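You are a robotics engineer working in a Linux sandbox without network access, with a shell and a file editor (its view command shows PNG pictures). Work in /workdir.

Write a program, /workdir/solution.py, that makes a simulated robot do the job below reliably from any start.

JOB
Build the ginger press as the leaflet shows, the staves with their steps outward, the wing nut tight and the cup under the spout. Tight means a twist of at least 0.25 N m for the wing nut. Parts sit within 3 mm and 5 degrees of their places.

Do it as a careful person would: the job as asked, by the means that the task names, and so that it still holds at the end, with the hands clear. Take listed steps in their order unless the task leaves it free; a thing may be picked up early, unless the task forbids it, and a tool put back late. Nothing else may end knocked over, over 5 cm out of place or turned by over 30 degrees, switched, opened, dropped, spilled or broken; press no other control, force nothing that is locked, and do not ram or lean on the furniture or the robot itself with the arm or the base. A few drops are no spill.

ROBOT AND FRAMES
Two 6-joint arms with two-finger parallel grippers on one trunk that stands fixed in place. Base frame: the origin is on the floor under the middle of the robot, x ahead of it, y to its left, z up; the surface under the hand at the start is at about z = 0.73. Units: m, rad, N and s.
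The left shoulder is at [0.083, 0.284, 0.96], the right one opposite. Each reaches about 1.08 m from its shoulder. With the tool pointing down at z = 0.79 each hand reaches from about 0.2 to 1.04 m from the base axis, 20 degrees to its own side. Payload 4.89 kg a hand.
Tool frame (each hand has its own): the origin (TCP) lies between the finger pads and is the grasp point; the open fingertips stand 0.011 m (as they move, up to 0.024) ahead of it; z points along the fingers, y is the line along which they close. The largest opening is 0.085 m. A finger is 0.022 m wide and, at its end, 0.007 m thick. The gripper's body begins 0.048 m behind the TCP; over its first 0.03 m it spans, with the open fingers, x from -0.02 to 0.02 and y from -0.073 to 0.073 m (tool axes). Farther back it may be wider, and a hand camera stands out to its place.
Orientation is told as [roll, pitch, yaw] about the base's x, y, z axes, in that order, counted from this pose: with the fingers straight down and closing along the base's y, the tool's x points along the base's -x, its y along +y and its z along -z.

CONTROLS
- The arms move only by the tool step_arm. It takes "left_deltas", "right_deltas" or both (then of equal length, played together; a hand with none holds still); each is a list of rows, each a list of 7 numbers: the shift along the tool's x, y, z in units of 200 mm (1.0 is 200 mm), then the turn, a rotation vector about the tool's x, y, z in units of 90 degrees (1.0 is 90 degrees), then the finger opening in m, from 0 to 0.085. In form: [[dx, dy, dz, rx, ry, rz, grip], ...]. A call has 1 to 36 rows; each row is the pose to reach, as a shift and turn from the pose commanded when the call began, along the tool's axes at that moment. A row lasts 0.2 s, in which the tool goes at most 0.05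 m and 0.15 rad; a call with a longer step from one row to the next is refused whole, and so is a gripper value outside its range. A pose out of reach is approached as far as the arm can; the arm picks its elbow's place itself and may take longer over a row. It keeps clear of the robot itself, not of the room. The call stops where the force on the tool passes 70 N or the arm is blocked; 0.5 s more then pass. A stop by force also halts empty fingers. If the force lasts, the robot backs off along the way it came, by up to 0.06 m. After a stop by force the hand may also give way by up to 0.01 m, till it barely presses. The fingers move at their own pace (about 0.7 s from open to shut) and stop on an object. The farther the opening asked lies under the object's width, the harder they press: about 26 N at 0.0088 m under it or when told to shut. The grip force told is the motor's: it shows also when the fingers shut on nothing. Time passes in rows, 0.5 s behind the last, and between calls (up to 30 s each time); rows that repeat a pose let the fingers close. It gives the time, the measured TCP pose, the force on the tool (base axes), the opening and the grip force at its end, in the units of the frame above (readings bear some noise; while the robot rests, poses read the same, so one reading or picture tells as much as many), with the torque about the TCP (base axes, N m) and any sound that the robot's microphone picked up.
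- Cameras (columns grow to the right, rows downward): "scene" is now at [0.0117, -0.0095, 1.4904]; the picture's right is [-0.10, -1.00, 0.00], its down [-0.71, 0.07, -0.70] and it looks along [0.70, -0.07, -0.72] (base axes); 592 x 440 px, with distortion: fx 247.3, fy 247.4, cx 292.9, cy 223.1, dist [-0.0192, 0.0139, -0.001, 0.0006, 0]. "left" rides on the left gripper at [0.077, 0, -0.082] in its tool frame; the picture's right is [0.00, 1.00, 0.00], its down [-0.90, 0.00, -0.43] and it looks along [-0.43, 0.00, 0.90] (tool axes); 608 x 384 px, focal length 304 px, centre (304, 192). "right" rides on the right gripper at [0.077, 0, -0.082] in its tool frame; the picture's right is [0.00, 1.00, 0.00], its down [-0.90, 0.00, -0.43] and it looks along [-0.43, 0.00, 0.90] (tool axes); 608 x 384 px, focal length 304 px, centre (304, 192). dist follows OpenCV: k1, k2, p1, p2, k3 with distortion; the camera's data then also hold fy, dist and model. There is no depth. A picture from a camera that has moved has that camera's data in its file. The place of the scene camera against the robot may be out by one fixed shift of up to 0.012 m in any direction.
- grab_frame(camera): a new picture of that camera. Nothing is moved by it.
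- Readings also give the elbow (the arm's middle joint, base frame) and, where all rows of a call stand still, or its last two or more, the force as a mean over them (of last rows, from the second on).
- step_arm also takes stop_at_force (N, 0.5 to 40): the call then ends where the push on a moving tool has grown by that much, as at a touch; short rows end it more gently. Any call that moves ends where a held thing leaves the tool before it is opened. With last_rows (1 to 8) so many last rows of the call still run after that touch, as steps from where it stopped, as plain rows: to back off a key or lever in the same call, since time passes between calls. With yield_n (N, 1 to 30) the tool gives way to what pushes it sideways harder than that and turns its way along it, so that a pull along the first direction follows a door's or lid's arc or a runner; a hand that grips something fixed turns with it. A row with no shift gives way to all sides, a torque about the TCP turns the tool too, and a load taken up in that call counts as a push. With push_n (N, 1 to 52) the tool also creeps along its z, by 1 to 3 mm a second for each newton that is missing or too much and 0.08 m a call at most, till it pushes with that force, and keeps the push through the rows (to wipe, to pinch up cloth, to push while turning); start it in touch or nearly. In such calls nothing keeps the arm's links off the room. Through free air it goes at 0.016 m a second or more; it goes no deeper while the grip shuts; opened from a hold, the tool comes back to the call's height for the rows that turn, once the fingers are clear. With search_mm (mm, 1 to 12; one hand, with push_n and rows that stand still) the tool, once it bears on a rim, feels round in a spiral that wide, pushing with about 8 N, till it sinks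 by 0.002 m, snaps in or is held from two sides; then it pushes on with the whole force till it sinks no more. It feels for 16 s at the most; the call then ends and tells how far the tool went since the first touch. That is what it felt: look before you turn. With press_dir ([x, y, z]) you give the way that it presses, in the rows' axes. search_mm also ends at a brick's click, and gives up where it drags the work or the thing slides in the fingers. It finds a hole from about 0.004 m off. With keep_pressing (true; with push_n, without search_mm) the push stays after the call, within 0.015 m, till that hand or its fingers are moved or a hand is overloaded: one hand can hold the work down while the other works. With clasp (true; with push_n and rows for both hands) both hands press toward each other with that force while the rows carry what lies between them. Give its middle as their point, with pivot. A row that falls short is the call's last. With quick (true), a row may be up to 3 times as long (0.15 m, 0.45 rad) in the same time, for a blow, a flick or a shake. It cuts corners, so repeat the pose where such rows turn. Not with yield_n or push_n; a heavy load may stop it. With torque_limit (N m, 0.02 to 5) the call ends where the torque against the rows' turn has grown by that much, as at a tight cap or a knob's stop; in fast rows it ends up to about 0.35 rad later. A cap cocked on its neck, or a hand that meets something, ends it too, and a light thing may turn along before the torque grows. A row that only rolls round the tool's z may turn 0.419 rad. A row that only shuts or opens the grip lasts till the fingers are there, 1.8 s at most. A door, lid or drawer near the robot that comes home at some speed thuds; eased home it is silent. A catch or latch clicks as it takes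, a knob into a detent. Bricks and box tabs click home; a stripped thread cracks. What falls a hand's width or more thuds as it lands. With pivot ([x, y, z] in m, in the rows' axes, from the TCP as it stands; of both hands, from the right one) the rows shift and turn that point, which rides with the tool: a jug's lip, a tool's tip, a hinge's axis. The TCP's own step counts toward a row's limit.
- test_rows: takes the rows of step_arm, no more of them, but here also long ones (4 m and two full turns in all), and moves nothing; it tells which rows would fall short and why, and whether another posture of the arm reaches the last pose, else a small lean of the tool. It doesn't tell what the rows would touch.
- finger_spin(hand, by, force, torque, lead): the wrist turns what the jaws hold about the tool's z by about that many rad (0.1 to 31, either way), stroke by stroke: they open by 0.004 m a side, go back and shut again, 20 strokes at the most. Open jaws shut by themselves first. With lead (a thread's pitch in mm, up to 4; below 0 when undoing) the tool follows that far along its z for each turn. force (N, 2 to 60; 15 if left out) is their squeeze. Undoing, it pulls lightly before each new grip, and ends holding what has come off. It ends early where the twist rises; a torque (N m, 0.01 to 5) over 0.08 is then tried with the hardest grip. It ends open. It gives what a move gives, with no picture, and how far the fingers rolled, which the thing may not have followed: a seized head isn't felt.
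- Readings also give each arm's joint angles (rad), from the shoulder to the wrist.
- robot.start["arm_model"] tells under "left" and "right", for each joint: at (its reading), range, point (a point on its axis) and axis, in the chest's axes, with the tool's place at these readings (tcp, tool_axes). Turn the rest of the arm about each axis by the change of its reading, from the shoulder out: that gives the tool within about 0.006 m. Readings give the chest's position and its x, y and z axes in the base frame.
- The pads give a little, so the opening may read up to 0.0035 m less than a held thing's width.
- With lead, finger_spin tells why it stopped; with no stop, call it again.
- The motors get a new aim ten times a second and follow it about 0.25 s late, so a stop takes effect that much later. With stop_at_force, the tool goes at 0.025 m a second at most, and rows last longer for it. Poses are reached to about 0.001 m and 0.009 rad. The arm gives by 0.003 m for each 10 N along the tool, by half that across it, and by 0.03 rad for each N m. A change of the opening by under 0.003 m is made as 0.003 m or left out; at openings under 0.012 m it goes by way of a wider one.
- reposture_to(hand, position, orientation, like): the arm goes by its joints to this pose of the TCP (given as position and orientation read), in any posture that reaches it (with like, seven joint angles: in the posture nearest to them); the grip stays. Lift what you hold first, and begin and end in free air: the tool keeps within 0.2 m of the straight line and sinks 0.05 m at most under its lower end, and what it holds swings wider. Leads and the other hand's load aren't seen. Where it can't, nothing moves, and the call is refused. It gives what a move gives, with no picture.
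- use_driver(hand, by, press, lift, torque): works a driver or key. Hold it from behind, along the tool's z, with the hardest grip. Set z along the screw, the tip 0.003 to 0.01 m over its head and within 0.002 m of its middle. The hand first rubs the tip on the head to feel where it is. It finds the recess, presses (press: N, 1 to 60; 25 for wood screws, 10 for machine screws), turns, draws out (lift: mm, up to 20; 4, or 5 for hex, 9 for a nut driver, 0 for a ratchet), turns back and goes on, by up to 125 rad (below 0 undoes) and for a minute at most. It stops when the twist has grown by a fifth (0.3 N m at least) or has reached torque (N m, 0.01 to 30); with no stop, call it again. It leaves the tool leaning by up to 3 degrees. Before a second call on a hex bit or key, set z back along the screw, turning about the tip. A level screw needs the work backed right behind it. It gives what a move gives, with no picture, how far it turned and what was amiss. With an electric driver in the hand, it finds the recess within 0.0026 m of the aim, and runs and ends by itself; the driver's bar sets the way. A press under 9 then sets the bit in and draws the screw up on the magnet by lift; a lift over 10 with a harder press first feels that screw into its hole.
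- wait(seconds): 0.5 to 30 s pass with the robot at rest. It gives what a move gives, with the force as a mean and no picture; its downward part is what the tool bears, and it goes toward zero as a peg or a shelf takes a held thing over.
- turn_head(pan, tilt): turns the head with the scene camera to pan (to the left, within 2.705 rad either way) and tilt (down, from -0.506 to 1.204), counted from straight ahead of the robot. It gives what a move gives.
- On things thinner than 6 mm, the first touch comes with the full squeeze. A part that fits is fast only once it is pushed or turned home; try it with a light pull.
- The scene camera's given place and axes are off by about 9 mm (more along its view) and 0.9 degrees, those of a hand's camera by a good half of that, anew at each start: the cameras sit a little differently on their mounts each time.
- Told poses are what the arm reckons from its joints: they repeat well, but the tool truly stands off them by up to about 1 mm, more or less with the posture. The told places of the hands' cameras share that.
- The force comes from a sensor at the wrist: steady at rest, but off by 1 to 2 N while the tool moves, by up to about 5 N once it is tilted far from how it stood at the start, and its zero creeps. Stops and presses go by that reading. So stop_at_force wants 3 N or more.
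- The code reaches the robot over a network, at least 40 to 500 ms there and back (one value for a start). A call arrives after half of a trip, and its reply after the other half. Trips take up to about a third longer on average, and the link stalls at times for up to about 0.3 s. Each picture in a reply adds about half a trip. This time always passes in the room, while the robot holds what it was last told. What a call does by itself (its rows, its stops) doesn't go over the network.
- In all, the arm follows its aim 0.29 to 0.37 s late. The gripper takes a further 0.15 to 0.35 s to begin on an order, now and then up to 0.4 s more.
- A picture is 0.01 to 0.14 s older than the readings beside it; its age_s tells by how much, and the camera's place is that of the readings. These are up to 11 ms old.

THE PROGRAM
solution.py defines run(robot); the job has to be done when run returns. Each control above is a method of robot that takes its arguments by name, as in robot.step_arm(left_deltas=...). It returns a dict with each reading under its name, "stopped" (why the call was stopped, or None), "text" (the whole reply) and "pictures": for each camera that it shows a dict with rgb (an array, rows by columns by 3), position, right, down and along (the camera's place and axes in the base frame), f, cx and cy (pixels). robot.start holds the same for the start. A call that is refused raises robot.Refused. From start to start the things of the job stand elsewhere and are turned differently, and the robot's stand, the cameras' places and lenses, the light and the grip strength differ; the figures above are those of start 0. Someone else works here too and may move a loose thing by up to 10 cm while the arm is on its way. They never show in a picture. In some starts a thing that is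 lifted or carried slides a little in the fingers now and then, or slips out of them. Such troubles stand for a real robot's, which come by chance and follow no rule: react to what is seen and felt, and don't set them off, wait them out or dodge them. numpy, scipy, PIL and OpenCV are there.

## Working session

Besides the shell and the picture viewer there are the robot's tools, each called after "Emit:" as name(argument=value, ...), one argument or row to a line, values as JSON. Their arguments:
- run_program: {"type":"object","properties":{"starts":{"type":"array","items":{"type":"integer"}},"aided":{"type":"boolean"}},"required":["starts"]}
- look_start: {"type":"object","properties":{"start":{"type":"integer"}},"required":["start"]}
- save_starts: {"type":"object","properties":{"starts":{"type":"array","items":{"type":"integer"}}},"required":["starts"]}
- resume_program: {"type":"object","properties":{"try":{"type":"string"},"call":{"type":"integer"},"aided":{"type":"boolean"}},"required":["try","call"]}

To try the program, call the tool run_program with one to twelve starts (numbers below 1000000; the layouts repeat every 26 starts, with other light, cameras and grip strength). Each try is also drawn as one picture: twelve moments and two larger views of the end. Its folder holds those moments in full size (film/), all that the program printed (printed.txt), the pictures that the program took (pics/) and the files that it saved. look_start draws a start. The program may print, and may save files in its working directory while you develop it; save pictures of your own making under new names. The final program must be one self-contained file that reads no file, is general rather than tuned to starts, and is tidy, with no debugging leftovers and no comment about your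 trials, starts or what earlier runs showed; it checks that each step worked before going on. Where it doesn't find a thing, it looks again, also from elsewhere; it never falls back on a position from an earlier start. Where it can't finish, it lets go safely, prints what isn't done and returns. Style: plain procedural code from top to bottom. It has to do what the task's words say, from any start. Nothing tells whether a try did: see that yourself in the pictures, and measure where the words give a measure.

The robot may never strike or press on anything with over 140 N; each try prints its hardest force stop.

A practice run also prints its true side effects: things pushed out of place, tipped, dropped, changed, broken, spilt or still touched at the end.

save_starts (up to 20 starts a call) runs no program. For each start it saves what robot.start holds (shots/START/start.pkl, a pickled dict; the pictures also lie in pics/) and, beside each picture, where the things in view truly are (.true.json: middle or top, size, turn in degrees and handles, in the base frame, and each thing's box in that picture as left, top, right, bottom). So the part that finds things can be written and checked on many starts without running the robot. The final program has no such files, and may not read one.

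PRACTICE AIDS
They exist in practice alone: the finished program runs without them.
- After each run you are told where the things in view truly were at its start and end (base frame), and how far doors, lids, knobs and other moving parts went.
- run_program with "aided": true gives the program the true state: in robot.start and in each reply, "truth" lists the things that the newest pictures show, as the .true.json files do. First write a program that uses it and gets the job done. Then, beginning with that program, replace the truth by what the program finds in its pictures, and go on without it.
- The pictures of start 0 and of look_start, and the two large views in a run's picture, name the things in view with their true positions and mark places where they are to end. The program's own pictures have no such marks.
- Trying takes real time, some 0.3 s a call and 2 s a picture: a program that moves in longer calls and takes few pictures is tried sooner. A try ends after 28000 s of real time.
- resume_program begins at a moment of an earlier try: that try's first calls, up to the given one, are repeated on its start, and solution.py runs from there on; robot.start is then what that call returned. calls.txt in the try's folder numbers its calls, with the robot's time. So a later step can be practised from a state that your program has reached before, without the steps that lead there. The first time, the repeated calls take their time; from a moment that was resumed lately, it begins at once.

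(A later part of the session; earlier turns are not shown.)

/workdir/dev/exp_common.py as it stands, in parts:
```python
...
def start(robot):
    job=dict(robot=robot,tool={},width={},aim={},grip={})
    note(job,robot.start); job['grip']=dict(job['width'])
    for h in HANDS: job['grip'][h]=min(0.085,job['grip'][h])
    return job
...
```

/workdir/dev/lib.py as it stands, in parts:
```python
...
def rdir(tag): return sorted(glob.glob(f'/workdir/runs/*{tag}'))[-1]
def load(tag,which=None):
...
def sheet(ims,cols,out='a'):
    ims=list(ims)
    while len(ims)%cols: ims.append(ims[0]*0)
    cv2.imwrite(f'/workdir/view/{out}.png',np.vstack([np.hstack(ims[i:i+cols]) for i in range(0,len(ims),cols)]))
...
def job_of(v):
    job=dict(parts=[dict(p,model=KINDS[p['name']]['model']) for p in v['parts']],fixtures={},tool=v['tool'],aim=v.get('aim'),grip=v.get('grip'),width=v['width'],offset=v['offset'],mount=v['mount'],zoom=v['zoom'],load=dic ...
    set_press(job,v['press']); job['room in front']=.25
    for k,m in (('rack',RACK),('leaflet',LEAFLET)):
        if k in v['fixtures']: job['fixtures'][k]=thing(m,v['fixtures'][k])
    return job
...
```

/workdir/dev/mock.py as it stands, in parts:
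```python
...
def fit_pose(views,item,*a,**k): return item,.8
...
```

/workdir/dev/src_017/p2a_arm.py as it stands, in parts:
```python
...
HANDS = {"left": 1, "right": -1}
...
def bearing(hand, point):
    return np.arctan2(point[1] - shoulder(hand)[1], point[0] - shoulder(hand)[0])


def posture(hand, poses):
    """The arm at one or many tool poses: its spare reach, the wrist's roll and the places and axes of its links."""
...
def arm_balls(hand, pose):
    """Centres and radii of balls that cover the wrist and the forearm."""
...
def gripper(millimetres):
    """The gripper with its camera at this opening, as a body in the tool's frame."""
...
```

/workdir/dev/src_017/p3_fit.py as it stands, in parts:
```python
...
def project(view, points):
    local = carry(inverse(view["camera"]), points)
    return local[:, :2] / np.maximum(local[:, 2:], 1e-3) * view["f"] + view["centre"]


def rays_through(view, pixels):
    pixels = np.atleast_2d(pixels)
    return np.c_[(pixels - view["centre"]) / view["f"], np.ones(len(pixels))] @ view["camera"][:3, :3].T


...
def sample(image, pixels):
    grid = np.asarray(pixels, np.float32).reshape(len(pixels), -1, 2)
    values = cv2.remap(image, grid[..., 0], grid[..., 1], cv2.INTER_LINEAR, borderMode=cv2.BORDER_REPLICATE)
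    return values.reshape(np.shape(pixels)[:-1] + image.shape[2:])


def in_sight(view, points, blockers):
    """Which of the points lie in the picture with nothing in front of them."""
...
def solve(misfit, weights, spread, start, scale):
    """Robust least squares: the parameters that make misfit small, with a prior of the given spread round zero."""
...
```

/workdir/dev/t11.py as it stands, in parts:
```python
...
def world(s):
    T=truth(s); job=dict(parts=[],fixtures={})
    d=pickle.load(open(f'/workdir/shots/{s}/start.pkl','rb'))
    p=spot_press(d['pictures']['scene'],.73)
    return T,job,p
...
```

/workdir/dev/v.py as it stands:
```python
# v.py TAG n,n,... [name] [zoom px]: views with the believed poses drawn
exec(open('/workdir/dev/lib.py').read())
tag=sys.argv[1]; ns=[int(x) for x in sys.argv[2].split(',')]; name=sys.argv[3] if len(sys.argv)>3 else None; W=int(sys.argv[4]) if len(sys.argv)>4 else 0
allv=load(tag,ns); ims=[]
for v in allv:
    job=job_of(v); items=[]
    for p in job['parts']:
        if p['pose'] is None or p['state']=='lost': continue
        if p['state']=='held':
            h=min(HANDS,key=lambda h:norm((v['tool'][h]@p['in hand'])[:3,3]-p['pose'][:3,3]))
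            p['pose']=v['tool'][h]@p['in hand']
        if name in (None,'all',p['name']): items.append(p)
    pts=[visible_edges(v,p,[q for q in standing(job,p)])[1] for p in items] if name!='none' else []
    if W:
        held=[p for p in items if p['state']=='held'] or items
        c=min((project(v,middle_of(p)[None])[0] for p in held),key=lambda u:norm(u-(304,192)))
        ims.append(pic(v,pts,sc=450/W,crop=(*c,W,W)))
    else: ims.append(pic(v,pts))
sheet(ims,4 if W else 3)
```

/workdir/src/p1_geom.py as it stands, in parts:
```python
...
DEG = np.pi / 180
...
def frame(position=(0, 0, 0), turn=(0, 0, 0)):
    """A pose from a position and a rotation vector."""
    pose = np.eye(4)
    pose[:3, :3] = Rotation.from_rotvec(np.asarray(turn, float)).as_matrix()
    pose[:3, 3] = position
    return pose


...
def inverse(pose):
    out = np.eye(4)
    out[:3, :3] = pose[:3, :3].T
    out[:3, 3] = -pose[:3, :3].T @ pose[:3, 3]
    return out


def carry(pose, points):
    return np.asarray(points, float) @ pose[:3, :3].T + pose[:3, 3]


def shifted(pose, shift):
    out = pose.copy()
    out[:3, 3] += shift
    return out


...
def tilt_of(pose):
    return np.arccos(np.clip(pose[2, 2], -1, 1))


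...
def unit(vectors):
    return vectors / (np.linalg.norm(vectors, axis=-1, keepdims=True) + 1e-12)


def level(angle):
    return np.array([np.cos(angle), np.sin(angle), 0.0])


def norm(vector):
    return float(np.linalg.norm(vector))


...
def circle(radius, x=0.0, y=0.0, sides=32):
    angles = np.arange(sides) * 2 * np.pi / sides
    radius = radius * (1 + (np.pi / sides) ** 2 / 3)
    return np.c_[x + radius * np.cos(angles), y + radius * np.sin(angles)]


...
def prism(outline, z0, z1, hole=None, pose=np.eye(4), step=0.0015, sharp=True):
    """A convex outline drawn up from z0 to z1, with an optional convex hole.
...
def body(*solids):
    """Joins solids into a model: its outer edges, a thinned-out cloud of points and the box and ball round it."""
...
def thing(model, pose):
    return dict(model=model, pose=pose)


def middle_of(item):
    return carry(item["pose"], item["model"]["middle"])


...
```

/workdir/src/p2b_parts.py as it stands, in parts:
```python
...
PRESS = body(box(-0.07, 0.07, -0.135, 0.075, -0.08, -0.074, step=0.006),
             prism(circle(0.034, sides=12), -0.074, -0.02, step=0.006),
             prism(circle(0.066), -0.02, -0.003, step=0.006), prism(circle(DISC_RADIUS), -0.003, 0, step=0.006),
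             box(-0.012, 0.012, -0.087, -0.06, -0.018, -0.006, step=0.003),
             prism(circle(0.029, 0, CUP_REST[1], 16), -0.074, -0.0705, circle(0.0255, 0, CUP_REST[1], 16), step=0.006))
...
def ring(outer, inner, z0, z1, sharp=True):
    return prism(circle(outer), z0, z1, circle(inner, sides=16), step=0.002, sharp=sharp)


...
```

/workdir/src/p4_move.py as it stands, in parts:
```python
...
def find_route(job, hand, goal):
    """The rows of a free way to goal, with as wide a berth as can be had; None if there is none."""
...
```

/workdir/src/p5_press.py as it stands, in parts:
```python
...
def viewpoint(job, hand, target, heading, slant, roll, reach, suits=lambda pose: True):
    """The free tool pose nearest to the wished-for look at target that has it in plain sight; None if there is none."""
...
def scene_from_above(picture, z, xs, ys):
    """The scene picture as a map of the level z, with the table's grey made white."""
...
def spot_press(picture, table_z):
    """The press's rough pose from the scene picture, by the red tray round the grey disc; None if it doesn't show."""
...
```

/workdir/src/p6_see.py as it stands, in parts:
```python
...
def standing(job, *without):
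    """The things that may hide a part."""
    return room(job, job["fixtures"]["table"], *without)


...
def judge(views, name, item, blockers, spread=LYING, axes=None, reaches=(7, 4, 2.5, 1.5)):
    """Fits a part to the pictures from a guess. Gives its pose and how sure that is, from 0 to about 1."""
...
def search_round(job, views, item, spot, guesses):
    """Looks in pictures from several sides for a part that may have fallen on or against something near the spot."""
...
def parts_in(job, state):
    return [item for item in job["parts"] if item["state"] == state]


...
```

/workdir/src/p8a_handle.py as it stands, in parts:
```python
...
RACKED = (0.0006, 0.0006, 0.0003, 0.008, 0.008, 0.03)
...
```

```bash
cd /workdir; python3 - <<'E'
src=open('dev/t30.py').read().split('for h,ro,ri,rb in')[0]
exec(src)
def sc(p):
    h,ro,ri,rb,hb=p
    m=body(ring(ro,ri,hb,h,False),prism(circle(rb),0,hb)); a=[];b=[]
    for V,it,B,H,i2,B2 in sets:
        o,sh=fit_pose(V,dict(it,model=m),B,(.005,.005,.0003,.003,.003,.1),reaches=(4,2.5,1.5)); a.append(sh)
        o,sh=fit_pose(H,dict(i2,model=m),B2,(.003,.003,.003,.05,.05,.05),reaches=(4,2.5,1.5)); b.append(sh)
    return np.mean(a)+np.mean(b),np.mean(a),np.mean(b)
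p=np.array([.043,.0238,.0224,.023,.0015]); best=sc(p); print(best)
for it_ in range(3):
    for k,d in enumerate((.0005,.0002,.0002,.0005,.0005)):
        for sg in (1,-1):
            while True:
                q=p.copy(); q[k]+=sg*d
                if q[4]<.0004: break
                s=sc(q)
                if s[0]>best[0]: p,best=q,s
                else: break
    print(p,np.round(best,3))
E
```

```text
(np.float64(1.2815093855917636), np.float64(0.5804558199226675), np.float64(0.701053565669096))
[0.043  0.024  0.0224 0.023  0.0015] [1.286 0.591 0.695]
[0.043  0.024  0.0224 0.023  0.0015] [1.286 0.591 0.695]
[0.043  0.024  0.0224 0.023  0.0015] [1.286 0.591 0.695]
```

```bash
cd /workdir; cat > dev/t31.py <<'E'
# heights of base plate and cup rest by edge fits over calibration pictures
exec(open('/workdir/dev/lib.py').read())
S=[]
for s in (4,9,13,15,17,19):
    V=[v for v in load(f'020_start{s}',['cal','survey','puck']) if v['n']<26]
    last=V[-1]; P=last['press']
    for v in V:
        h=v['hand']; v['camera']=shifted(v['told'],last['offset'][h]-v['offset'][h])@last['mount'][h]; v['f']=v['told_f']*last['zoom'][h]
    S.append((V,P))
    B=[thing(body(*PRESS['solids'][1:5]),P)]
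    # screw heads
    out=[]
    for x in (-.06,.06):
      for y in (-.125,.065):
        A=np.zeros((3,3)); b=np.zeros(3); n=0
        for v in V:
            p=carry(P,[(x,y,-.072)])
            if not in_sight(v,p,B)[0] or norm(p[0]-v['camera'][:3,3])>.36: continue
            u=project(v,p)[0]; r=int(.012*v['f']/norm(p[0]-v['camera'][:3,3]))//2+3
            g=np.mgrid[-r:r+1,-r:r+1].reshape(2,-1).T+np.round(u)
            if g.min()<0 or g[:,0].max()>607 or g[:,1].max()>383: continue
            val=sample(v['rgb'][...,1],g); w=np.clip(val-(np.median(val)+val.max())/2,0,None)
            if val.max()<2*np.median(val)+10: continue
            c=w@g/w.sum(); d=unit(rays_through(v,c))[0]; M=np.eye(3)-np.outer(d,d); A+=M; b+=M@v['camera'][:3,3]; n+=1
        if n>2: out.append((n,(carry(inverse(P),np.linalg.solve(A,b))*1000).round(1).tolist()))
    print(s,out)
ang=np.arange(0,181,4)*DEG
for z in np.arange(-.072,-.064,.001):
  row=[]
  for y0 in (-.1005,-.1,-.0995,-.099,-.0985):
    tot=0
    for V,P in S:
        B=[thing(body(*PRESS['solids'][1:5]),P)]
        for v in V:
            pts=[carry(P,np.c_[r*np.cos(ang),y0+r*np.sin(ang),np.full(len(ang),z)]) for r in (.0248,.0262,.0283,.0297)]
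            ok=in_sight(v,pts[1],B)
            if ok.sum()<5: continue
            a=[np.log(sample(v['rgb'][...,0],project(v,p[ok]))+5) for p in pts]
            tot+=(a[1]+a[2]-a[0]-a[3]).sum()
    row.append(round(tot))
  print(round(z,4),row)
E
python3 dev/t31.py
```

```text
4 [(10, [-59.2, -122.2, -69.9]), (9, [-59.0, 61.5, -69.7]), (10, [57.4, -123.4, -64.6]), (5, [57.0, 65.5, -66.1])]
9 [(10, [-58.5, -122.2, -70.0]), (11, [-59.1, 61.4, -69.3]), (11, [56.1, -122.0, -69.4]), (4, [56.8, 64.8, -64.7])]
13 [(7, [-58.6, -122.2, -71.3]), (11, [-58.7, 62.1, -69.5]), (8, [57.1, -122.9, -67.8]), (4, [55.3, 67.7, -61.5])]
15 [(9, [-59.4, -122.0, -67.9]), (9, [-58.8, 61.7, -69.1]), (10, [56.5, -122.7, -65.5]), (6, [57.5, 63.6, -69.0])]
17 [(9, [-59.3, -122.0, -69.7]), (11, [-59.1, 61.6, -69.5]), (11, [56.9, -123.0, -66.1]), (3, [56.5, 63.3, -68.1])]
19 [(9, [-59.1, -122.3, -68.1]), (11, [-59.0, 61.4, -69.4]), (8, [56.8, -122.8, -66.1]), (4, [57.9, 65.2, -65.2])]
-0.072 [22, 10, -5, -6, 4]
-0.071 [144, 164, 172, 168, 149]
-0.07 [270, 330, 366, 361, 311]
-0.069 [384, 474, 531, 522, 443]
-0.068 [439, 532, 584, 565, 478]
-0.067 [399, 459, 491, 482, 432]
-0.066 [320, 353, 372, 374, 354]
-0.065 [249, 264, 275, 280, 271]
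```

```bash
cd /workdir; grep -B28 "doesn't go into" runs/020_start12/out.txt | grep -v "anchor\|   # " | cut -c1-170; sed -n "/doesn't go into/,+24p" runs/020_start12/out.txt | grep -v "anchor\|   # " | cut -c1-170; echo ======; grep -B34 "doesn't go into" runs/020_start17/out.txt | grep -v "anchor\|   # " | cut -c1-170; echo =====; grep -B3 "isn't where\|didn't close\|has shifted" runs/020_start{4,12,8}/out.txt | grep -v "   v" | cut -c1-190
```

```text
  grip 6.6 6.5 26.1 [-0.6, -0.6, -0.7] [0.5, 0.2, -0.0]
    v46 l call 141
    v47 r call 142
  in hand 2 0.75 0.75 [0.1, -0.7, 0.0] [0.5, 0.2, 0.4] foot [-1.1, 0.3, -0.1] w 6.5
  entry [0.0, 0.0, 0.0] off [0.5, 0.3, 10.8] True [-0.7, -2.1, -2.6]
  entry [1.2, 0.0, 0.0] off [1.2, -0.5, 11.9] True [-1.0, -2.0, -2.7]
  entry [0.0, 1.2, 0.0] off [-0.5, 1.2, 11.5] True [-0.2, -3.0, -1.5]
  entry [-1.2, 0.0, 0.0] off [-0.9, -0.0, 11.5] True [-0.3, -1.1, -2.0]
  entry [-0.0, -1.2, 0.0] off [0.2, -0.2, 11.5] True [-1.2, -1.5, -2.6]
  entry [2.4, 0.0, 0.0] off [1.8, -0.4, 12.7] True [-0.7, -1.8, -2.4]
  entry [1.2, 2.1, 0.0] off [1.5, 2.4, 12.2] True [-0.6, -2.1, -1.8]
  entry [-1.2, 2.1, 0.0] off [-1.5, 1.5, 11.5] True [0.0, -2.3, -1.6]
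  entry [-2.4, 0.0, 0.0] off [-1.7, 0.3, 11.7] True [-0.4, -0.9, -2.0]
  entry [-1.2, -2.1, 0.0] off [-1.6, -1.6, 12.6] True [-0.2, -1.1, -1.8]
  entry [1.2, -2.1, 0.0] off [0.8, -2.5, 13.2] True [0.2, -1.9, -1.3]
SETBACK the stave doesn't go into its place
SETBACK the stave doesn't go into its place
set down stave [0.676, -0.04, 0.729]
    v48 l call 186
  in hand 1 0.85 0.85 [-1.1, 0.6, -1.1] [-0.5, -0.4, 0.2] foot [1.4, -0.1, 1.6] w 6.5
  lowered 0.9
stave t=488 call 192 press l c=3.09 w=6.6 at [-2, 5, 66] lean 30/30 up0 sp 276/62 roll -36/-77 op 24.6 drop 1.5 rel 12.6
    v49 l call 194
  seen stave 0.86 [0.7, 0.1, -0.0] [0.0, -0.1, 0.3]
  grip 6.6 6.5 25.9 [-0.6, -1.6, 0.3] [0.4, 0.1, 0.0]
    v50 l call 201
    v51 r call 202
  in hand 2 0.77 0.77 [0.2, -0.7, 0.7] [0.6, 0.2, 0.5] foot [-1.0, 0.0, -0.7] w 6.5
  entry [0.0, 0.0, 0.0] off [0.4, 0.3, 6.0] False [-1.3, -1.8, -2.1]
  down 2.3 False [-0.1, -1.5, -2.3]
    v52 l call 211
    v53 r call 212
  seated 2 [0.74, 0.73, 0.5] [0.2, 1.1, -1.2] [0.7, 0.1, 0.4]
stave t=526 call 212 press l c=3.23 w=6.6 at [-2, -5, 66] lean 30/30 up1 sp 114/94 roll -36/-138 op 24.6 drop 1.5 rel 12.6
    v54 l call 214
  rack 0.76 [-0.3, -0.9, 0.1, 0.1]
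======
  seated 2 [0.81, 0.78, 0.65] [0.2, 0.3, -1.1] [-0.4, 1.0, -0.0]
stave t=805 call 317 press l c=3.22 w=6.6 at [-2, 5, 66] lean 30/30 up1 sp 362/79 roll 77/-98 op 24.6 drop 1.5 rel 12.6
    v82 l call 320
  rack 0.73 [0.2, 0.1, 0.3, -0.0]
  seen stave 0.89 [0.5, 0.5, 0.0] [-0.3, 0.2, -0.7]
  grip 6.6 6.4 31.4 [-0.6, -0.5, -0.7] [0.3, 0.3, -0.0]
    v83 l call 330
    v84 r call 331
  in hand 2 0.8 0.8 [0.8, 0.1, 0.6] [-1.1, -0.1, 1.7] foot [0.9, 0.4, -0.1] w 6.4
  entry [0.0, 0.0, 0.0] off [0.5, -0.1, 11.7] True [1.4, 0.6, 0.9]
  entry [1.2, 0.0, 0.0] off [0.9, -0.2, 12.0] True [0.9, 0.9, 1.0]
  entry [0.0, 1.2, 0.0] off [0.4, 0.4, 11.5] True [1.6, 0.5, 0.9]
  entry [-1.2, 0.0, 0.0] off [-1.0, -0.1, 12.4] True [2.1, 0.2, 1.4]
  entry [-0.0, -1.2, 0.0] off [0.3, -1.1, 12.4] True [1.0, 1.3, 1.7]
  entry [2.4, 0.0, 0.0] off [2.1, -0.1, 13.1] True [0.8, 0.6, 0.7]
  entry [1.2, 2.1, 0.0] off [0.8, 1.1, 12.9] True [1.0, -0.2, 1.6]
  entry [-1.2, 2.1, 0.0] off [-0.1, 1.9, 12.8] True [1.9, 0.3, 1.8]
  entry [-2.4, 0.0, 0.0] off [-2.0, -0.4, 13.1] True [2.1, 1.1, 1.4]
  entry [-1.2, -2.1, 0.0] off [-0.2, -1.1, 12.8] True [2.1, 1.3, 1.4]
  entry [1.2, -2.1, 0.0] off [0.5, -1.9, 12.9] True [0.7, 1.0, 1.5]
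SETBACK the stave doesn't go into its place
=====
runs/020_start4/out.txt-narrow hoop t=948 call 365 ('table', [0.677, 0.06, 0.73]) r c=4.87 w=6.7 at [39, 17, 11] lean 29/30 up0 sp 43/250 roll 0/-1 op 24.7 drop 0.0 rel 24.7
runs/020_start4/out.txt-  seen narrow hoop 0.01 [2.9, 7.0, 0.0] [0.0, -0.0, 0.7]
runs/020_start4/out.txt:SETBACK the narrow hoop isn't where it was
--
runs/020_start12/out.txt-narrow hoop t=1029 call 427 press l c=1.66 w=9.0 at [58, 0, 9] lean 0/0 up0 sp 67/57 roll 8/-73 op 27.0 drop 1.5 rel 27.0
runs/020_start12/out.txt-  seen narrow hoop 0.0 [0.2, -1.6, -0.1] [-0.0, 0.0, -1.0]
runs/020_start12/out.txt:SETBACK the narrow hoop isn't where it was
--
runs/020_start8/out.txt-  seen puck 0.72 [0.1, -0.2, -0.0] [0.0, 0.0, 1.9]
runs/020_start8/out.txt-  grip 57.5 50.5 0.0 [0.6, 0.1, 0.6] [-0.4, 0.4, -0.4]
runs/020_start8/out.txt:SETBACK the fingers didn't close on the puck as they should
--
runs/020_start8/out.txt-puck t=216 call 65 press r c=2.62 w=57.5 at [0, 0, 11] lean 30/30 up0 sp 189/116 roll -2/4 op 75.5 drop 6.0 rel 75.5
runs/020_start8/out.txt-  seen puck 0.49 [-4.6, -2.8, 0.1] [-0.0, -0.0, 9.0]
runs/020_start8/out.txt:SETBACK the puck has shifted
```

```bash
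cd /workdir; grep -h "entry" runs/020_start*/out.txt | grep -B1 -A1 True | cut -c1-100 | sed -n '1,14p'; python3 - <<'E'
import re,glob,numpy as np
R={}
for f in glob.glob('runs/020_start*/out.txt'):
    cur=None
    for l in open(f):
        m=re.match(r'(\w[\w ]*?) t=\d+ call.* w=([\d.]+) .*lean (\d+)/(\d+)',l)
        if m: cur=(m[1],m[2]); first=True
        m=re.match(r'  in hand (\d) \S+ \S+ (\[.*?\]) (\[.*?\]) foot (\[.*?\])',l)
        if m and first and m[1]=='2': R.setdefault(cur,[]).append(eval(m[2])+eval(m[3])+eval(m[4])); first=False
np.set_printoptions(precision=1,suppress=True,linewidth=200)
for k,v in sorted(R.items()):
    v=np.array(v); print(k,len(v),'med',np.median(v,0),'mad',1.48*np.median(abs(v-np.median(v,0)),0))
E
sed -n '/^narrow hoop t=/,/^plate/p' runs/020_start4/out.txt | grep -v anchor | cut -c1-170 | head -40
```

```text
  entry [0.0, 0.0, 0.0] off [-0.1, -0.2, 7.0] False [-1.0, -0.5, -0.8]
  entry [0.0, 0.0, 0.0] off [0.2, 1.0, 12.3] True [-1.5, 1.4, 0.4]
  entry [1.2, 0.0, 0.0] off [1.6, -0.5, 13.1] True [-1.1, 0.2, -0.5]
  entry [0.0, 1.2, 0.0] off [0.8, 1.9, 11.5] True [-1.4, 0.1, -0.7]
  entry [-1.2, 0.0, 0.0] off [-0.4, 0.5, 12.6] True [-0.5, 0.1, -0.2]
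  entry [-0.0, -1.2, 0.0] off [0.5, -1.4, 13.2] True [-2.5, 0.2, -0.6]
  entry [2.4, 0.0, 0.0] off [2.4, -0.3, 13.2] True [-1.8, -0.8, -0.3]
  entry [1.2, 2.1, 0.0] off [1.1, 2.2, 7.3] False [-2.5, 0.4, -0.6]
--
  entry [0.0, 0.0, 0.0] off [-0.2, -0.3, 7.6] False [-1.1, 0.1, 0.2]
  entry [0.0, 0.0, 0.0] off [0.5, 0.3, 10.8] True [-0.7, -2.1, -2.6]
  entry [1.2, 0.0, 0.0] off [1.2, -0.5, 11.9] True [-1.0, -2.0, -2.7]
  entry [0.0, 1.2, 0.0] off [-0.5, 1.2, 11.5] True [-0.2, -3.0, -1.5]
  entry [-1.2, 0.0, 0.0] off [-0.9, -0.0, 11.5] True [-0.3, -1.1, -2.0]
('block', '28.0') 7 med [-0.3  0.2  0.1  0.   0.1  0.  -0.3  0.4 -0.1] mad [0.1 0.1 0.4 0.1 0.4 0.3 0.3 0.1 0.4]
('block', '50.0') 2 med [-0.9 -0.1  1.   0.2  0.7  0.2  1.  -0.1 -0.7] mad [0.4 0.1 1.  0.  1.3 0.4 0.9 0.1 0.9]
('cup', '48.0') 12 med [ 0.6  0.2  0.1  0.1  0.2 -0.1 -0.2 -1.2  0.1] mad [1.  0.4 1.  0.2 0.7 0.1 0.1 2.1 0.8]
('narrow hoop', '9.0') 9 med [ 0.3 -0.2 -0.4  0.  -0.2 -0.1  0.5  0.1  0.1] mad [1.  0.3 1.3 0.4 0.3 0.4 0.4 0.9 0.4]
('plate', '34.0') 9 med [-0.2  0.5 -0.2  0.4  0.5 -0.1  0.1  0.3  0.2] mad [0.4 0.4 0.3 0.1 0.4 0.1 0.4 0.6 0.1]
('puck', '57.5') 24 med [-0.4  0.1  0.5 -0.1 -0.1  0.1  0.6  0.2 -0.2] mad [0.4 0.6 0.4 0.1 0.4 0.1 0.4 0.6 0.3]
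('stave', '16.5') 80 med [ 0.2  0.  -0.4  0.  -0.4  0.   0.1  0.2  0.4] mad [1.  0.5 0.7 0.6 0.6 0.4 1.  1.  0.7]
('stave', '6.6') 35 med [-0.7 -0.1 -0.6  0.   0.2  0.   0.   0.1  0.7] mad [0.6 0.7 0.7 0.1 0.3 0.3 0.7 0.7 1. ]
('washer', '28.0') 9 med [-0.2  0.  -0.3  0.1 -0.6  0.   0.2  0.   0.3] mad [0.4 0.4 0.4 0.1 0.1 0.  0.4 0.6 0.4]
('wide hoop', '9.0') 10 med [-0.1  0.2 -0.4  0.1 -0.2 -0.1 -0.1  0.2  0.2] mad [0.6 0.5 0.4 0.3 0.2 0.2 0.7 0.4 0.2]
('wing nut', '24.0') 7 med [-0.4  0.4  0.2  0.1  0.  -0.3  0.4  0.2 -0.1] mad [0.6 0.4 0.3 0.4 0.1 0.6 0.1 0.4 0.3]
narrow hoop t=886 call 342 ('table', [0.917, 0.14, 0.73]) l c=5.48 w=6.7 at [34, 26, 11] lean 30/30 up0 sp 38/111 roll 7/56 op 24.7 drop 0.0 rel 24.7
    v88 l call 344
  seen narrow hoop 0.57 [0.3, -0.2, -0.0] [-0.1, 0.0, 0.0]
  grip 6.7 5.6 36.0 [-0.8, 0.4, 0.1] [0.3, -0.4, -0.1]
    v89 l call 351
  in hand 1 0.45 0.73 [-0.2, -0.5, -0.6] [1.1, 0.1, -3.0] foot [1.7, 0.2, 2.5] w 5.6
SETBACK the narrow hoop has slid too far in the hand
set down narrow hoop None
   # 354 step_arm STOP stopped in row 10 (left hand): the force on the tool changed by as much as was asked; the  
    v90 l call 359
    v91 l call 361
    v92 l call 363
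    v93 l call 365
    identify narrow hoop 25 [0.71, 0.69, 0.41, 0.33, 0.05, 0.05]
  search_round narrow hoop loose 0.71 ([1.0484, -0.396, 0.7433], [0.11, 0.11, 0.99], 58)
narrow hoop t=948 call 365 ('table', [0.677, 0.06, 0.73]) r c=4.87 w=6.7 at [39, 17, 11] lean 29/30 up0 sp 43/250 roll 0/-1 op 24.7 drop 0.0 rel 24.7
    v94 r call 367
  seen narrow hoop 0.01 [2.9, 7.0, 0.0] [0.0, -0.0, 0.7]
SETBACK the narrow hoop isn't where it was
    v95 r call 369
    v96 r call 371
    v97 r call 374
    identify narrow hoop 17 [0.05, 0.05, 0.05, 0.05]
  search_round narrow hoop lost 0.05 ([1.1916, -0.5145, 0.7373], [-0.0, 0.0, 1.0], 151)
    v98 r call 376
    identify narrow hoop 26 [0.05, 0.05, 0.05, 0.05]
  search_round narrow hoop lost 0.05 ([1.191, -0.5148, 0.7373], [-0.0, -0.0, 1.0], 151)
    v99 r call 378
    identify narrow hoop 32 [0.05, 0.05]
  search_round narrow hoop lost 0.05 ([1.1883, -0.5075, 0.7371], [-0.0, -0.0, 1.0], 86)
    v100 r call 381
    identify narrow hoop 35 [0.16, 0.05, 0.05]
  search_round narrow hoop lost 0.16 ([1.1867, -0.5007, 0.7478], [-0.11, 0.02, 0.99], 175)
    v105 l call 391
    v106 l call 393
    v107 l call 395
    identify narrow hoop 25 [0.68, 0.64, 0.53, 0.49, 0.05, 0.05]
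  search_round narrow hoop loose 0.68 ([0.9524, 0.1139, 0.7375], [0.0, 0.0, 1.0], 92)
narrow hoop t=1071 call 395 press l c=2.28 w=9.0 at [58, 0, 9] lean 15/15 up1 sp 20/67 roll 95/105 op 27.0 drop 1.5 rel 27.0
    v108 l call 397
```

```bash
cd /workdir; python3 dev/v.py 020_start4 88,89,90,91,92,93,94,95,105 "narrow hoop"
```

```text
(no output)
```

View /workdir/view/a.png

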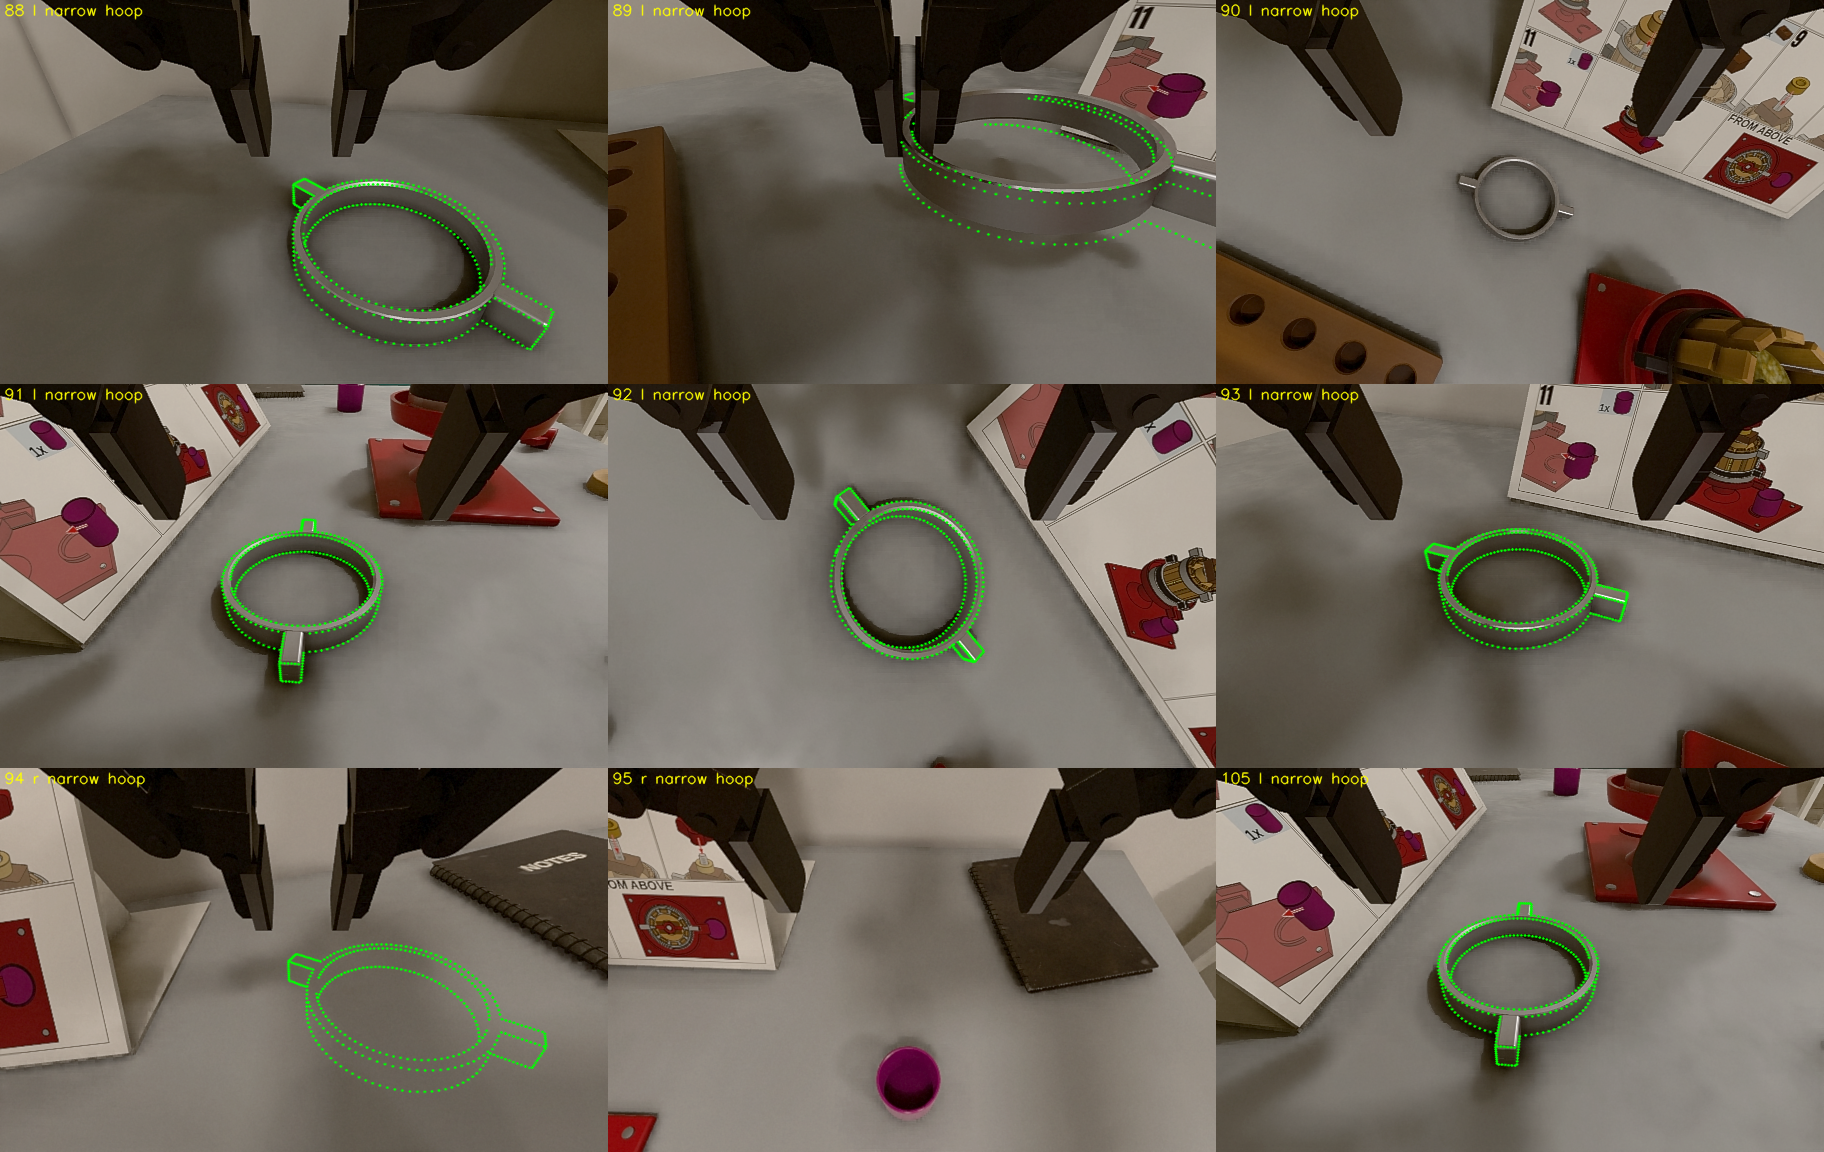

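```bash
cd /workdir; sed -n '494,503p' runs/020_start8/calls.txt | cut -c1-420; grep -n "blocked" runs/020_start8/out.txt | head -3 | cut -c1-200; python3 - <<'E'
exec(open('/workdir/dev/lib.py').read())
V=[]
with open(rdir('020_start8')+'/views.pkl','rb') as f:
    try:
        while True: V.append(pickle.load(f))
    except EOFError: pass
for v in V:
    if 488<v['call']<520:
        T=v['tool']['left']; a=posture('left',T)
        print(v['n'],v['call'],v['hand'],T[:3,3].round(3),T[:3,2].round(2),round(a['roll']/DEG),a['spare'].round(3),a['wrist'].round(2))
E
```

```text
494 1440.4 s grab_frame
495 1448.8 s step_arm
496 1449.1 s grab_frame
497 1460.1 s step_arm
498 1465.4 s step_arm
499 1465.7 s grab_frame
500 1470.7 s step_arm
501 1471.0 s grab_frame
502 1478.6 s step_arm
503 1478.9 s grab_frame
218:   # 497 step_arm STOP stopped in row 25 (left hand): the arm was blocked; the commanded pose is now the measured 
219:SETBACK stopped in row 25 (left hand): the arm was blocked; the commanded pose is now the measured one
228:   # 506 step_arm STOP stopped in row 25 (left hand): the arm was blocked; the commanded pose is now the measured 
200 490 left [0.752 0.723 0.965] [-0.16 -0.07 -0.98] -9 0.08 [0.73 0.32 0.24]
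201 492 left [0.696 0.789 0.945] [ 0.14 -0.1  -0.99] -80 0.171 [0.6  0.39 0.22]
202 494 left [0.762 0.639 0.944] [ 0.02  0.16 -0.99] 58 0.172 [0.7  0.18 0.22]
203 496 left [0.657 0.682 0.926] [ 0.31  0.13 -0.94] -13 0.329 [0.52 0.23 0.19]
204 499 left [0.752 0.724 0.964] [-0.17 -0.07 -0.98] -9 0.078 [0.73 0.32 0.24]
205 501 left [0.696 0.789 0.944] [ 0.13 -0.1  -0.99] -80 0.169 [0.61 0.39 0.22]
206 503 left [0.762 0.638 0.944] [ 0.02  0.17 -0.99] 58 0.174 [0.7  0.18 0.22]
207 505 left [0.657 0.682 0.924] [ 0.3   0.13 -0.94] -13 0.329 [0.52 0.23 0.19]
208 508 left [0.752 0.724 0.964] [-0.17 -0.07 -0.98] -10 0.078 [0.73 0.32 0.24]
209 510 left [0.697 0.788 0.944] [ 0.13 -0.1  -0.99] -80 0.17 [0.6  0.39 0.22]
210 512 left [0.762 0.638 0.944] [ 0.02  0.16 -0.99] 58 0.173 [0.7  0.18 0.22]
211 514 left [0.656 0.682 0.925] [ 0.3   0.13 -0.94] -13 0.329 [0.52 0.23 0.19]
212 517 left [0.752 0.723 0.965] [-0.17 -0.07 -0.98] -10 0.079 [0.73 0.32 0.24]
213 519 left [0.696 0.789 0.945] [ 0.13 -0.1  -0.99] -80 0.17 [0.6  0.39 0.22]
```

```bash
cd /workdir; python3 - <<'E'
exec(open('/workdir/dev/lib.py').read())
import pickle
ims=[]
for s in (8,0,3,5,7,11,14,20,23):
    st=pickle.load(open(f'shots/{s}/start.pkl','rb')); p=st['pictures']['scene']
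    xs,ys=np.arange(1.6,.4,-.004),np.arange(1.2,-1.2,-.004)
    top=scene_from_above(p,.73,xs,ys); im=np.clip(top[...,::-1]*150,0,255).astype(np.uint8).copy()
    for y in (-.9,-.6,.6,.9): cv2.line(im,(int((1.2-y)/.004),0),(int((1.2-y)/.004),300),(0,255,0),1)
    for x in (1.3,): cv2.line(im,(0,int((1.6-x)/.004)),(600,int((1.6-x)/.004)),(0,255,0),1)
    cv2.putText(im,str(s),(4,15),0,.5,(0,255,255),1); ims.append(im)
sheet(ims,3)
E
```

```text
(no output)
```

View /workdir/view/a.png

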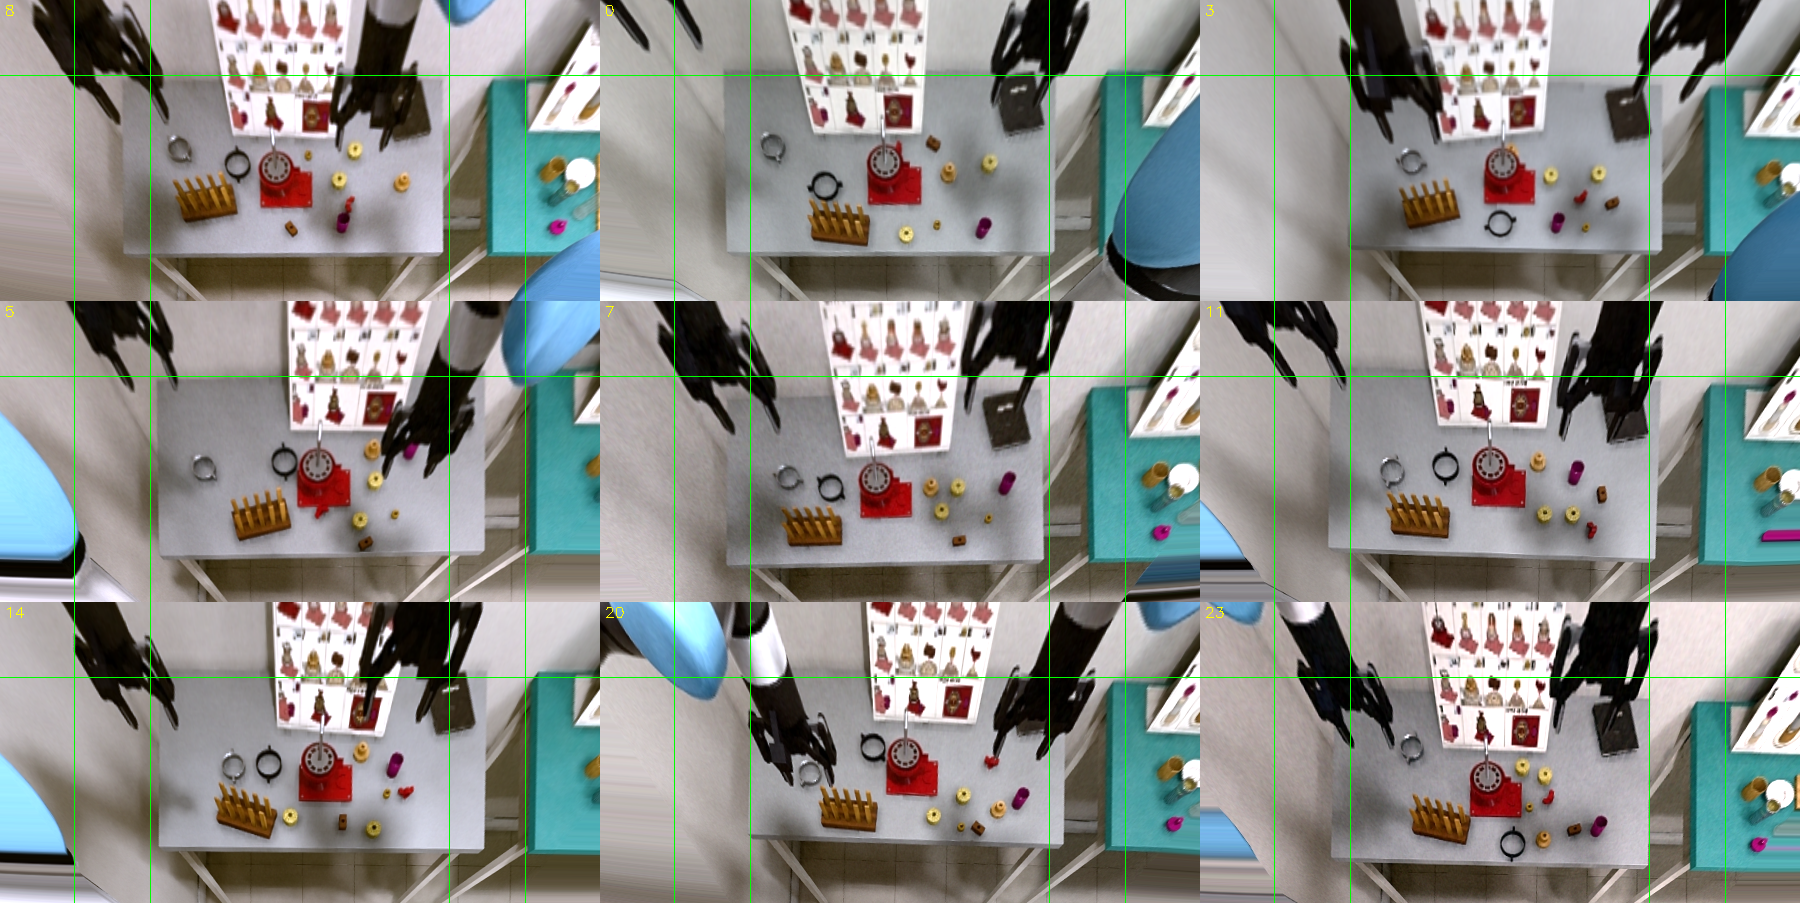

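```bash
cd /workdir; python3 - <<'E'
exec(open('/workdir/dev/lib.py').read())
import pickle
v=load('020_start8',[203])[0]; job=job_of(v); job['load']=dict.fromkeys(HANDS)
it=[p for p in job['parts'] if p['state']=='lost'][0]; spot=np.array([*middle_of(it)[:2],.75]); print(spot,job['press'][:3,3])
pose=viewpoint(job,'left',spot,bearing('left',spot)-110*DEG,30*DEG,0,.32)
rows=find_route(job,'left',pose); print(len(rows),pose[:3,3])
for k,r in enumerate(rows):
    if k%2==0:
        c,rad=arm_balls('left',r); print(k+1,r[:3,3].round(3),'arm y',(c[:,1]+rad).max().round(3),'hand y',carry(r,gripper(85)['points'])[:,1].max().round(3),round(posture('left',r)['roll']/DEG))
ims=[]
for s in (8,0,5,14):
    st=pickle.load(open(f'shots/{s}/start.pkl','rb')); p=st['pictures']['scene']
    xs,ys=np.arange(1.6,0,-.004),np.arange(1.6,0,-.004)
    top=scene_from_above(p,0,xs,ys); im=np.clip(top[...,::-1]*150,0,255).astype(np.uint8).copy()
    y0=spot_press(p,.73)[1,3]
    for y in (.7,.8,.9,1.,1.1): cv2.line(im,(int((1.6-y-y0)/.004),330),(int((1.6-y-y0)/.004),400),(0,255,0),1)
    cv2.putText(im,str(s),(4,15),0,.5,(0,255,255),1); ims.append(im)
sheet(ims,4)
E
```

```text
[0.77252945 0.7325885  0.75      ] [0.83056031 0.0944756  0.81040006]
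25 [0.76758602 0.8092992  0.95134968]
1 [0.661 0.687 0.926] arm y 0.773 hand y 0.758 -18
3 [0.671 0.698 0.928] arm y 0.787 hand y 0.77 -27
5 [0.68  0.708 0.93 ] arm y 0.8 hand y 0.781 -36
7 [0.689 0.719 0.933] arm y 0.814 hand y 0.793 -46
9 [0.698 0.73  0.935] arm y 0.828 hand y 0.804 -55
11 [0.708 0.74  0.937] arm y 0.842 hand y 0.812 -65
13 [0.717 0.751 0.939] arm y 0.856 hand y 0.826 -74
15 [0.726 0.761 0.941] arm y 0.87 hand y 0.848 -83
17 [0.735 0.772 0.944] arm y 0.885 hand y 0.868 -93
19 [0.745 0.783 0.946] arm y 0.899 hand y 0.886 -102
21 [0.754 0.793 0.948] arm y 0.914 hand y 0.901 -112
23 [0.763 0.804 0.95 ] arm y 0.928 hand y 0.914 -121
25 [0.768 0.809 0.951] arm y 0.935 hand y 0.919 -126
```

View /workdir/view/a.png

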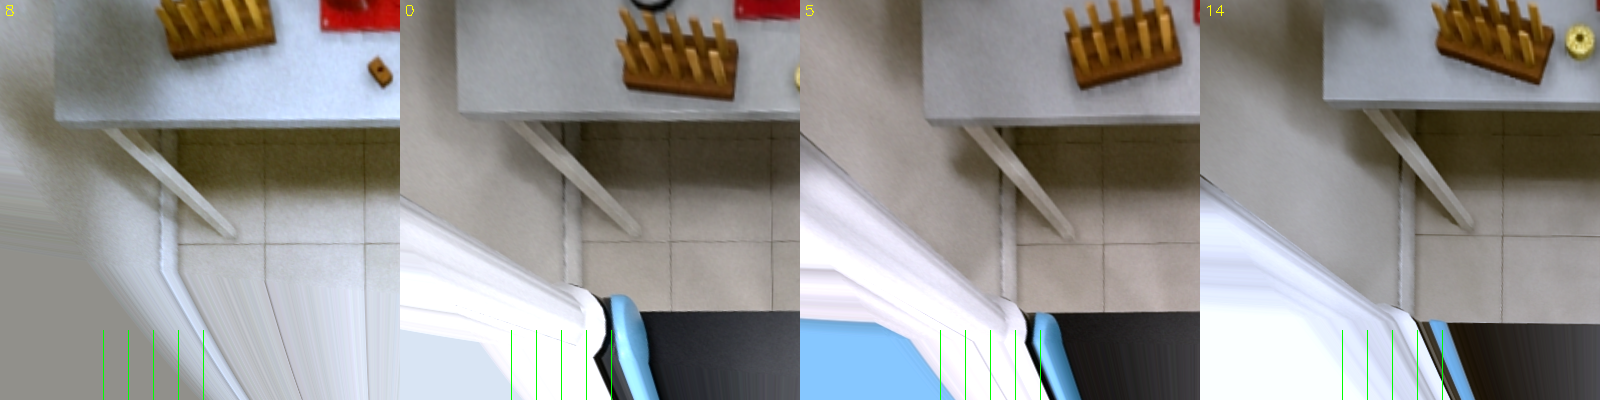

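```bash
cd /workdir; cat > dev/t32.py <<'E'
exec(open('/workdir/dev/lib.py').read())
V=load('020_start8',list(range(55,61))); job=job_of(V[0]); it=[p for p in job['parts'] if p['state']=='lost'][0]; spot=middle_of(it); print(spot)
for n in (3,4,6):
  W=V[:n]; job=job_of(V[0]); it=[p for p in job['parts'] if p['state']=='lost'][0]
  for o in parts_in(job,'loose'):
    if norm((middle_of(o)-spot)[:2])<.15:
        t=time.time(); B=standing(job,o)
        a=judge(W,o['name'],o,B,RACKED,reaches=(2.5,1.5))
        foot=frame(o['pose'][:3,3])
        fits=[judge(W,o['name'],dict(o,pose=o['pose']@frame(turn=r)),B,(.002,.002,.001,.1,.1,.1),axes=foot) for r in [(0,0,0)]+[9*DEG*level(k*np.pi/2) for k in range(4)]]
        b=max(fits,key=lambda f:f[1])
        print(n,o['name'],o.get('hole'),round(a[1],2),[round(f[1],2) for f in fits],round(tilt_of(b[0])/DEG,1),middle_of(dict(o,pose=b[0])).round(4),round(time.time()-t,1))
        if b[1]>a[1]+.1: o['pose']=b[0]
  search_round(job,W,it,spot,[])
E
python3 dev/t32.py
```

```text
[0.74383961 0.37126992 0.82359673]
3 stave 0 0.83 [0.84, 0.83, 0.84, 0.82, 0.84] 0.1 [0.7582 0.2888 0.7733] 0.7
3 stave 1 0.47 [0.49, 0.55, 0.45, 0.48, 0.46] 11.0 [0.7507 0.3247 0.7738] 0.5
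3 stave 3 0.83 [0.82, 0.81, 0.72, 0.83, 0.5] 0.2 [0.7375 0.4132 0.7731] 0.5
3 stave 4 0.83 [0.82, 0.83, 0.82, 0.83, 0.42] 0.2 [0.7305 0.4547 0.7734] 0.5
3 stave 8 0.75 [0.76, 0.74, 0.76, 0.76, 0.73] 0.1 [0.7916 0.4222 0.7732] 0.5
3 stave 9 0.8 [0.8, 0.8, 0.8, 0.79, 0.8] 0.2 [0.7847 0.4637 0.7734] 0.5
    identify stave 1 [0.5, 0.49, 0.47, 0.46, 0.45, 0.44]
  search_round stave lost 0.5 ([0.7456, 0.3524, 0.777], [-0.21, 0.2, 0.95], -73)
4 stave 0 0.85 [0.84, 0.84, 0.85, 0.85, 0.84] 0.1 [0.7581 0.2887 0.7732] 0.7
4 stave 1 0.45 [0.47, 0.7, 0.44, 0.47, 0.53] 10.8 [0.7519 0.3245 0.774 ] 0.6
4 stave 3 0.86 [0.85, 0.79, 0.78, 0.85, 0.56] 0.2 [0.7375 0.4131 0.773 ] 0.6
4 stave 4 0.82 [0.82, 0.7, 0.81, 0.78, 0.43] 0.1 [0.7305 0.4546 0.7731] 0.6
4 stave 8 0.76 [0.77, 0.77, 0.77, 0.77, 0.76] 0.1 [0.7916 0.4222 0.7732] 0.6
4 stave 9 0.81 [0.82, 0.81, 0.82, 0.81, 0.81] 0.2 [0.7847 0.4637 0.7734] 0.5
    identify stave 1 [0.48, 0.48, 0.48, 0.47, 0.46, 0.45]
  search_round stave lost 0.48 ([0.7441, 0.3496, 0.7819], [0.42, 0.15, -0.9], 83)
6 stave 0 0.81 [0.82, 0.81, 0.81, 0.81, 0.51] 0.2 [0.7582 0.2887 0.7731] 1.1
6 stave 1 0.44 [0.49, 0.73, 0.43, 0.46, 0.44] 10.8 [0.752  0.3246 0.7737] 1.0
6 stave 3 0.81 [0.81, 0.8, 0.6, 0.8, 0.5] 0.3 [0.7374 0.4131 0.7731] 1.0
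6 stave 4 0.81 [0.81, 0.8, 0.8, 0.66, 0.47] 0.2 [0.7305 0.4547 0.7732] 1.0
6 stave 8 0.72 [0.72, 0.72, 0.4, 0.73, 0.48] 0.1 [0.7916 0.4223 0.7732] 1.0
6 stave 9 0.75 [0.76, 0.76, 0.76, 0.47, 0.75] 0.2 [0.7847 0.4637 0.7734] 0.9
    identify stave 2 [0.44, 0.44, 0.43, 0.43, 0.42, 0.4]
  search_round stave lost 0.44 ([0.7655, 0.4753, 0.758], [-0.0, -1.0, 0.0], -83)
```

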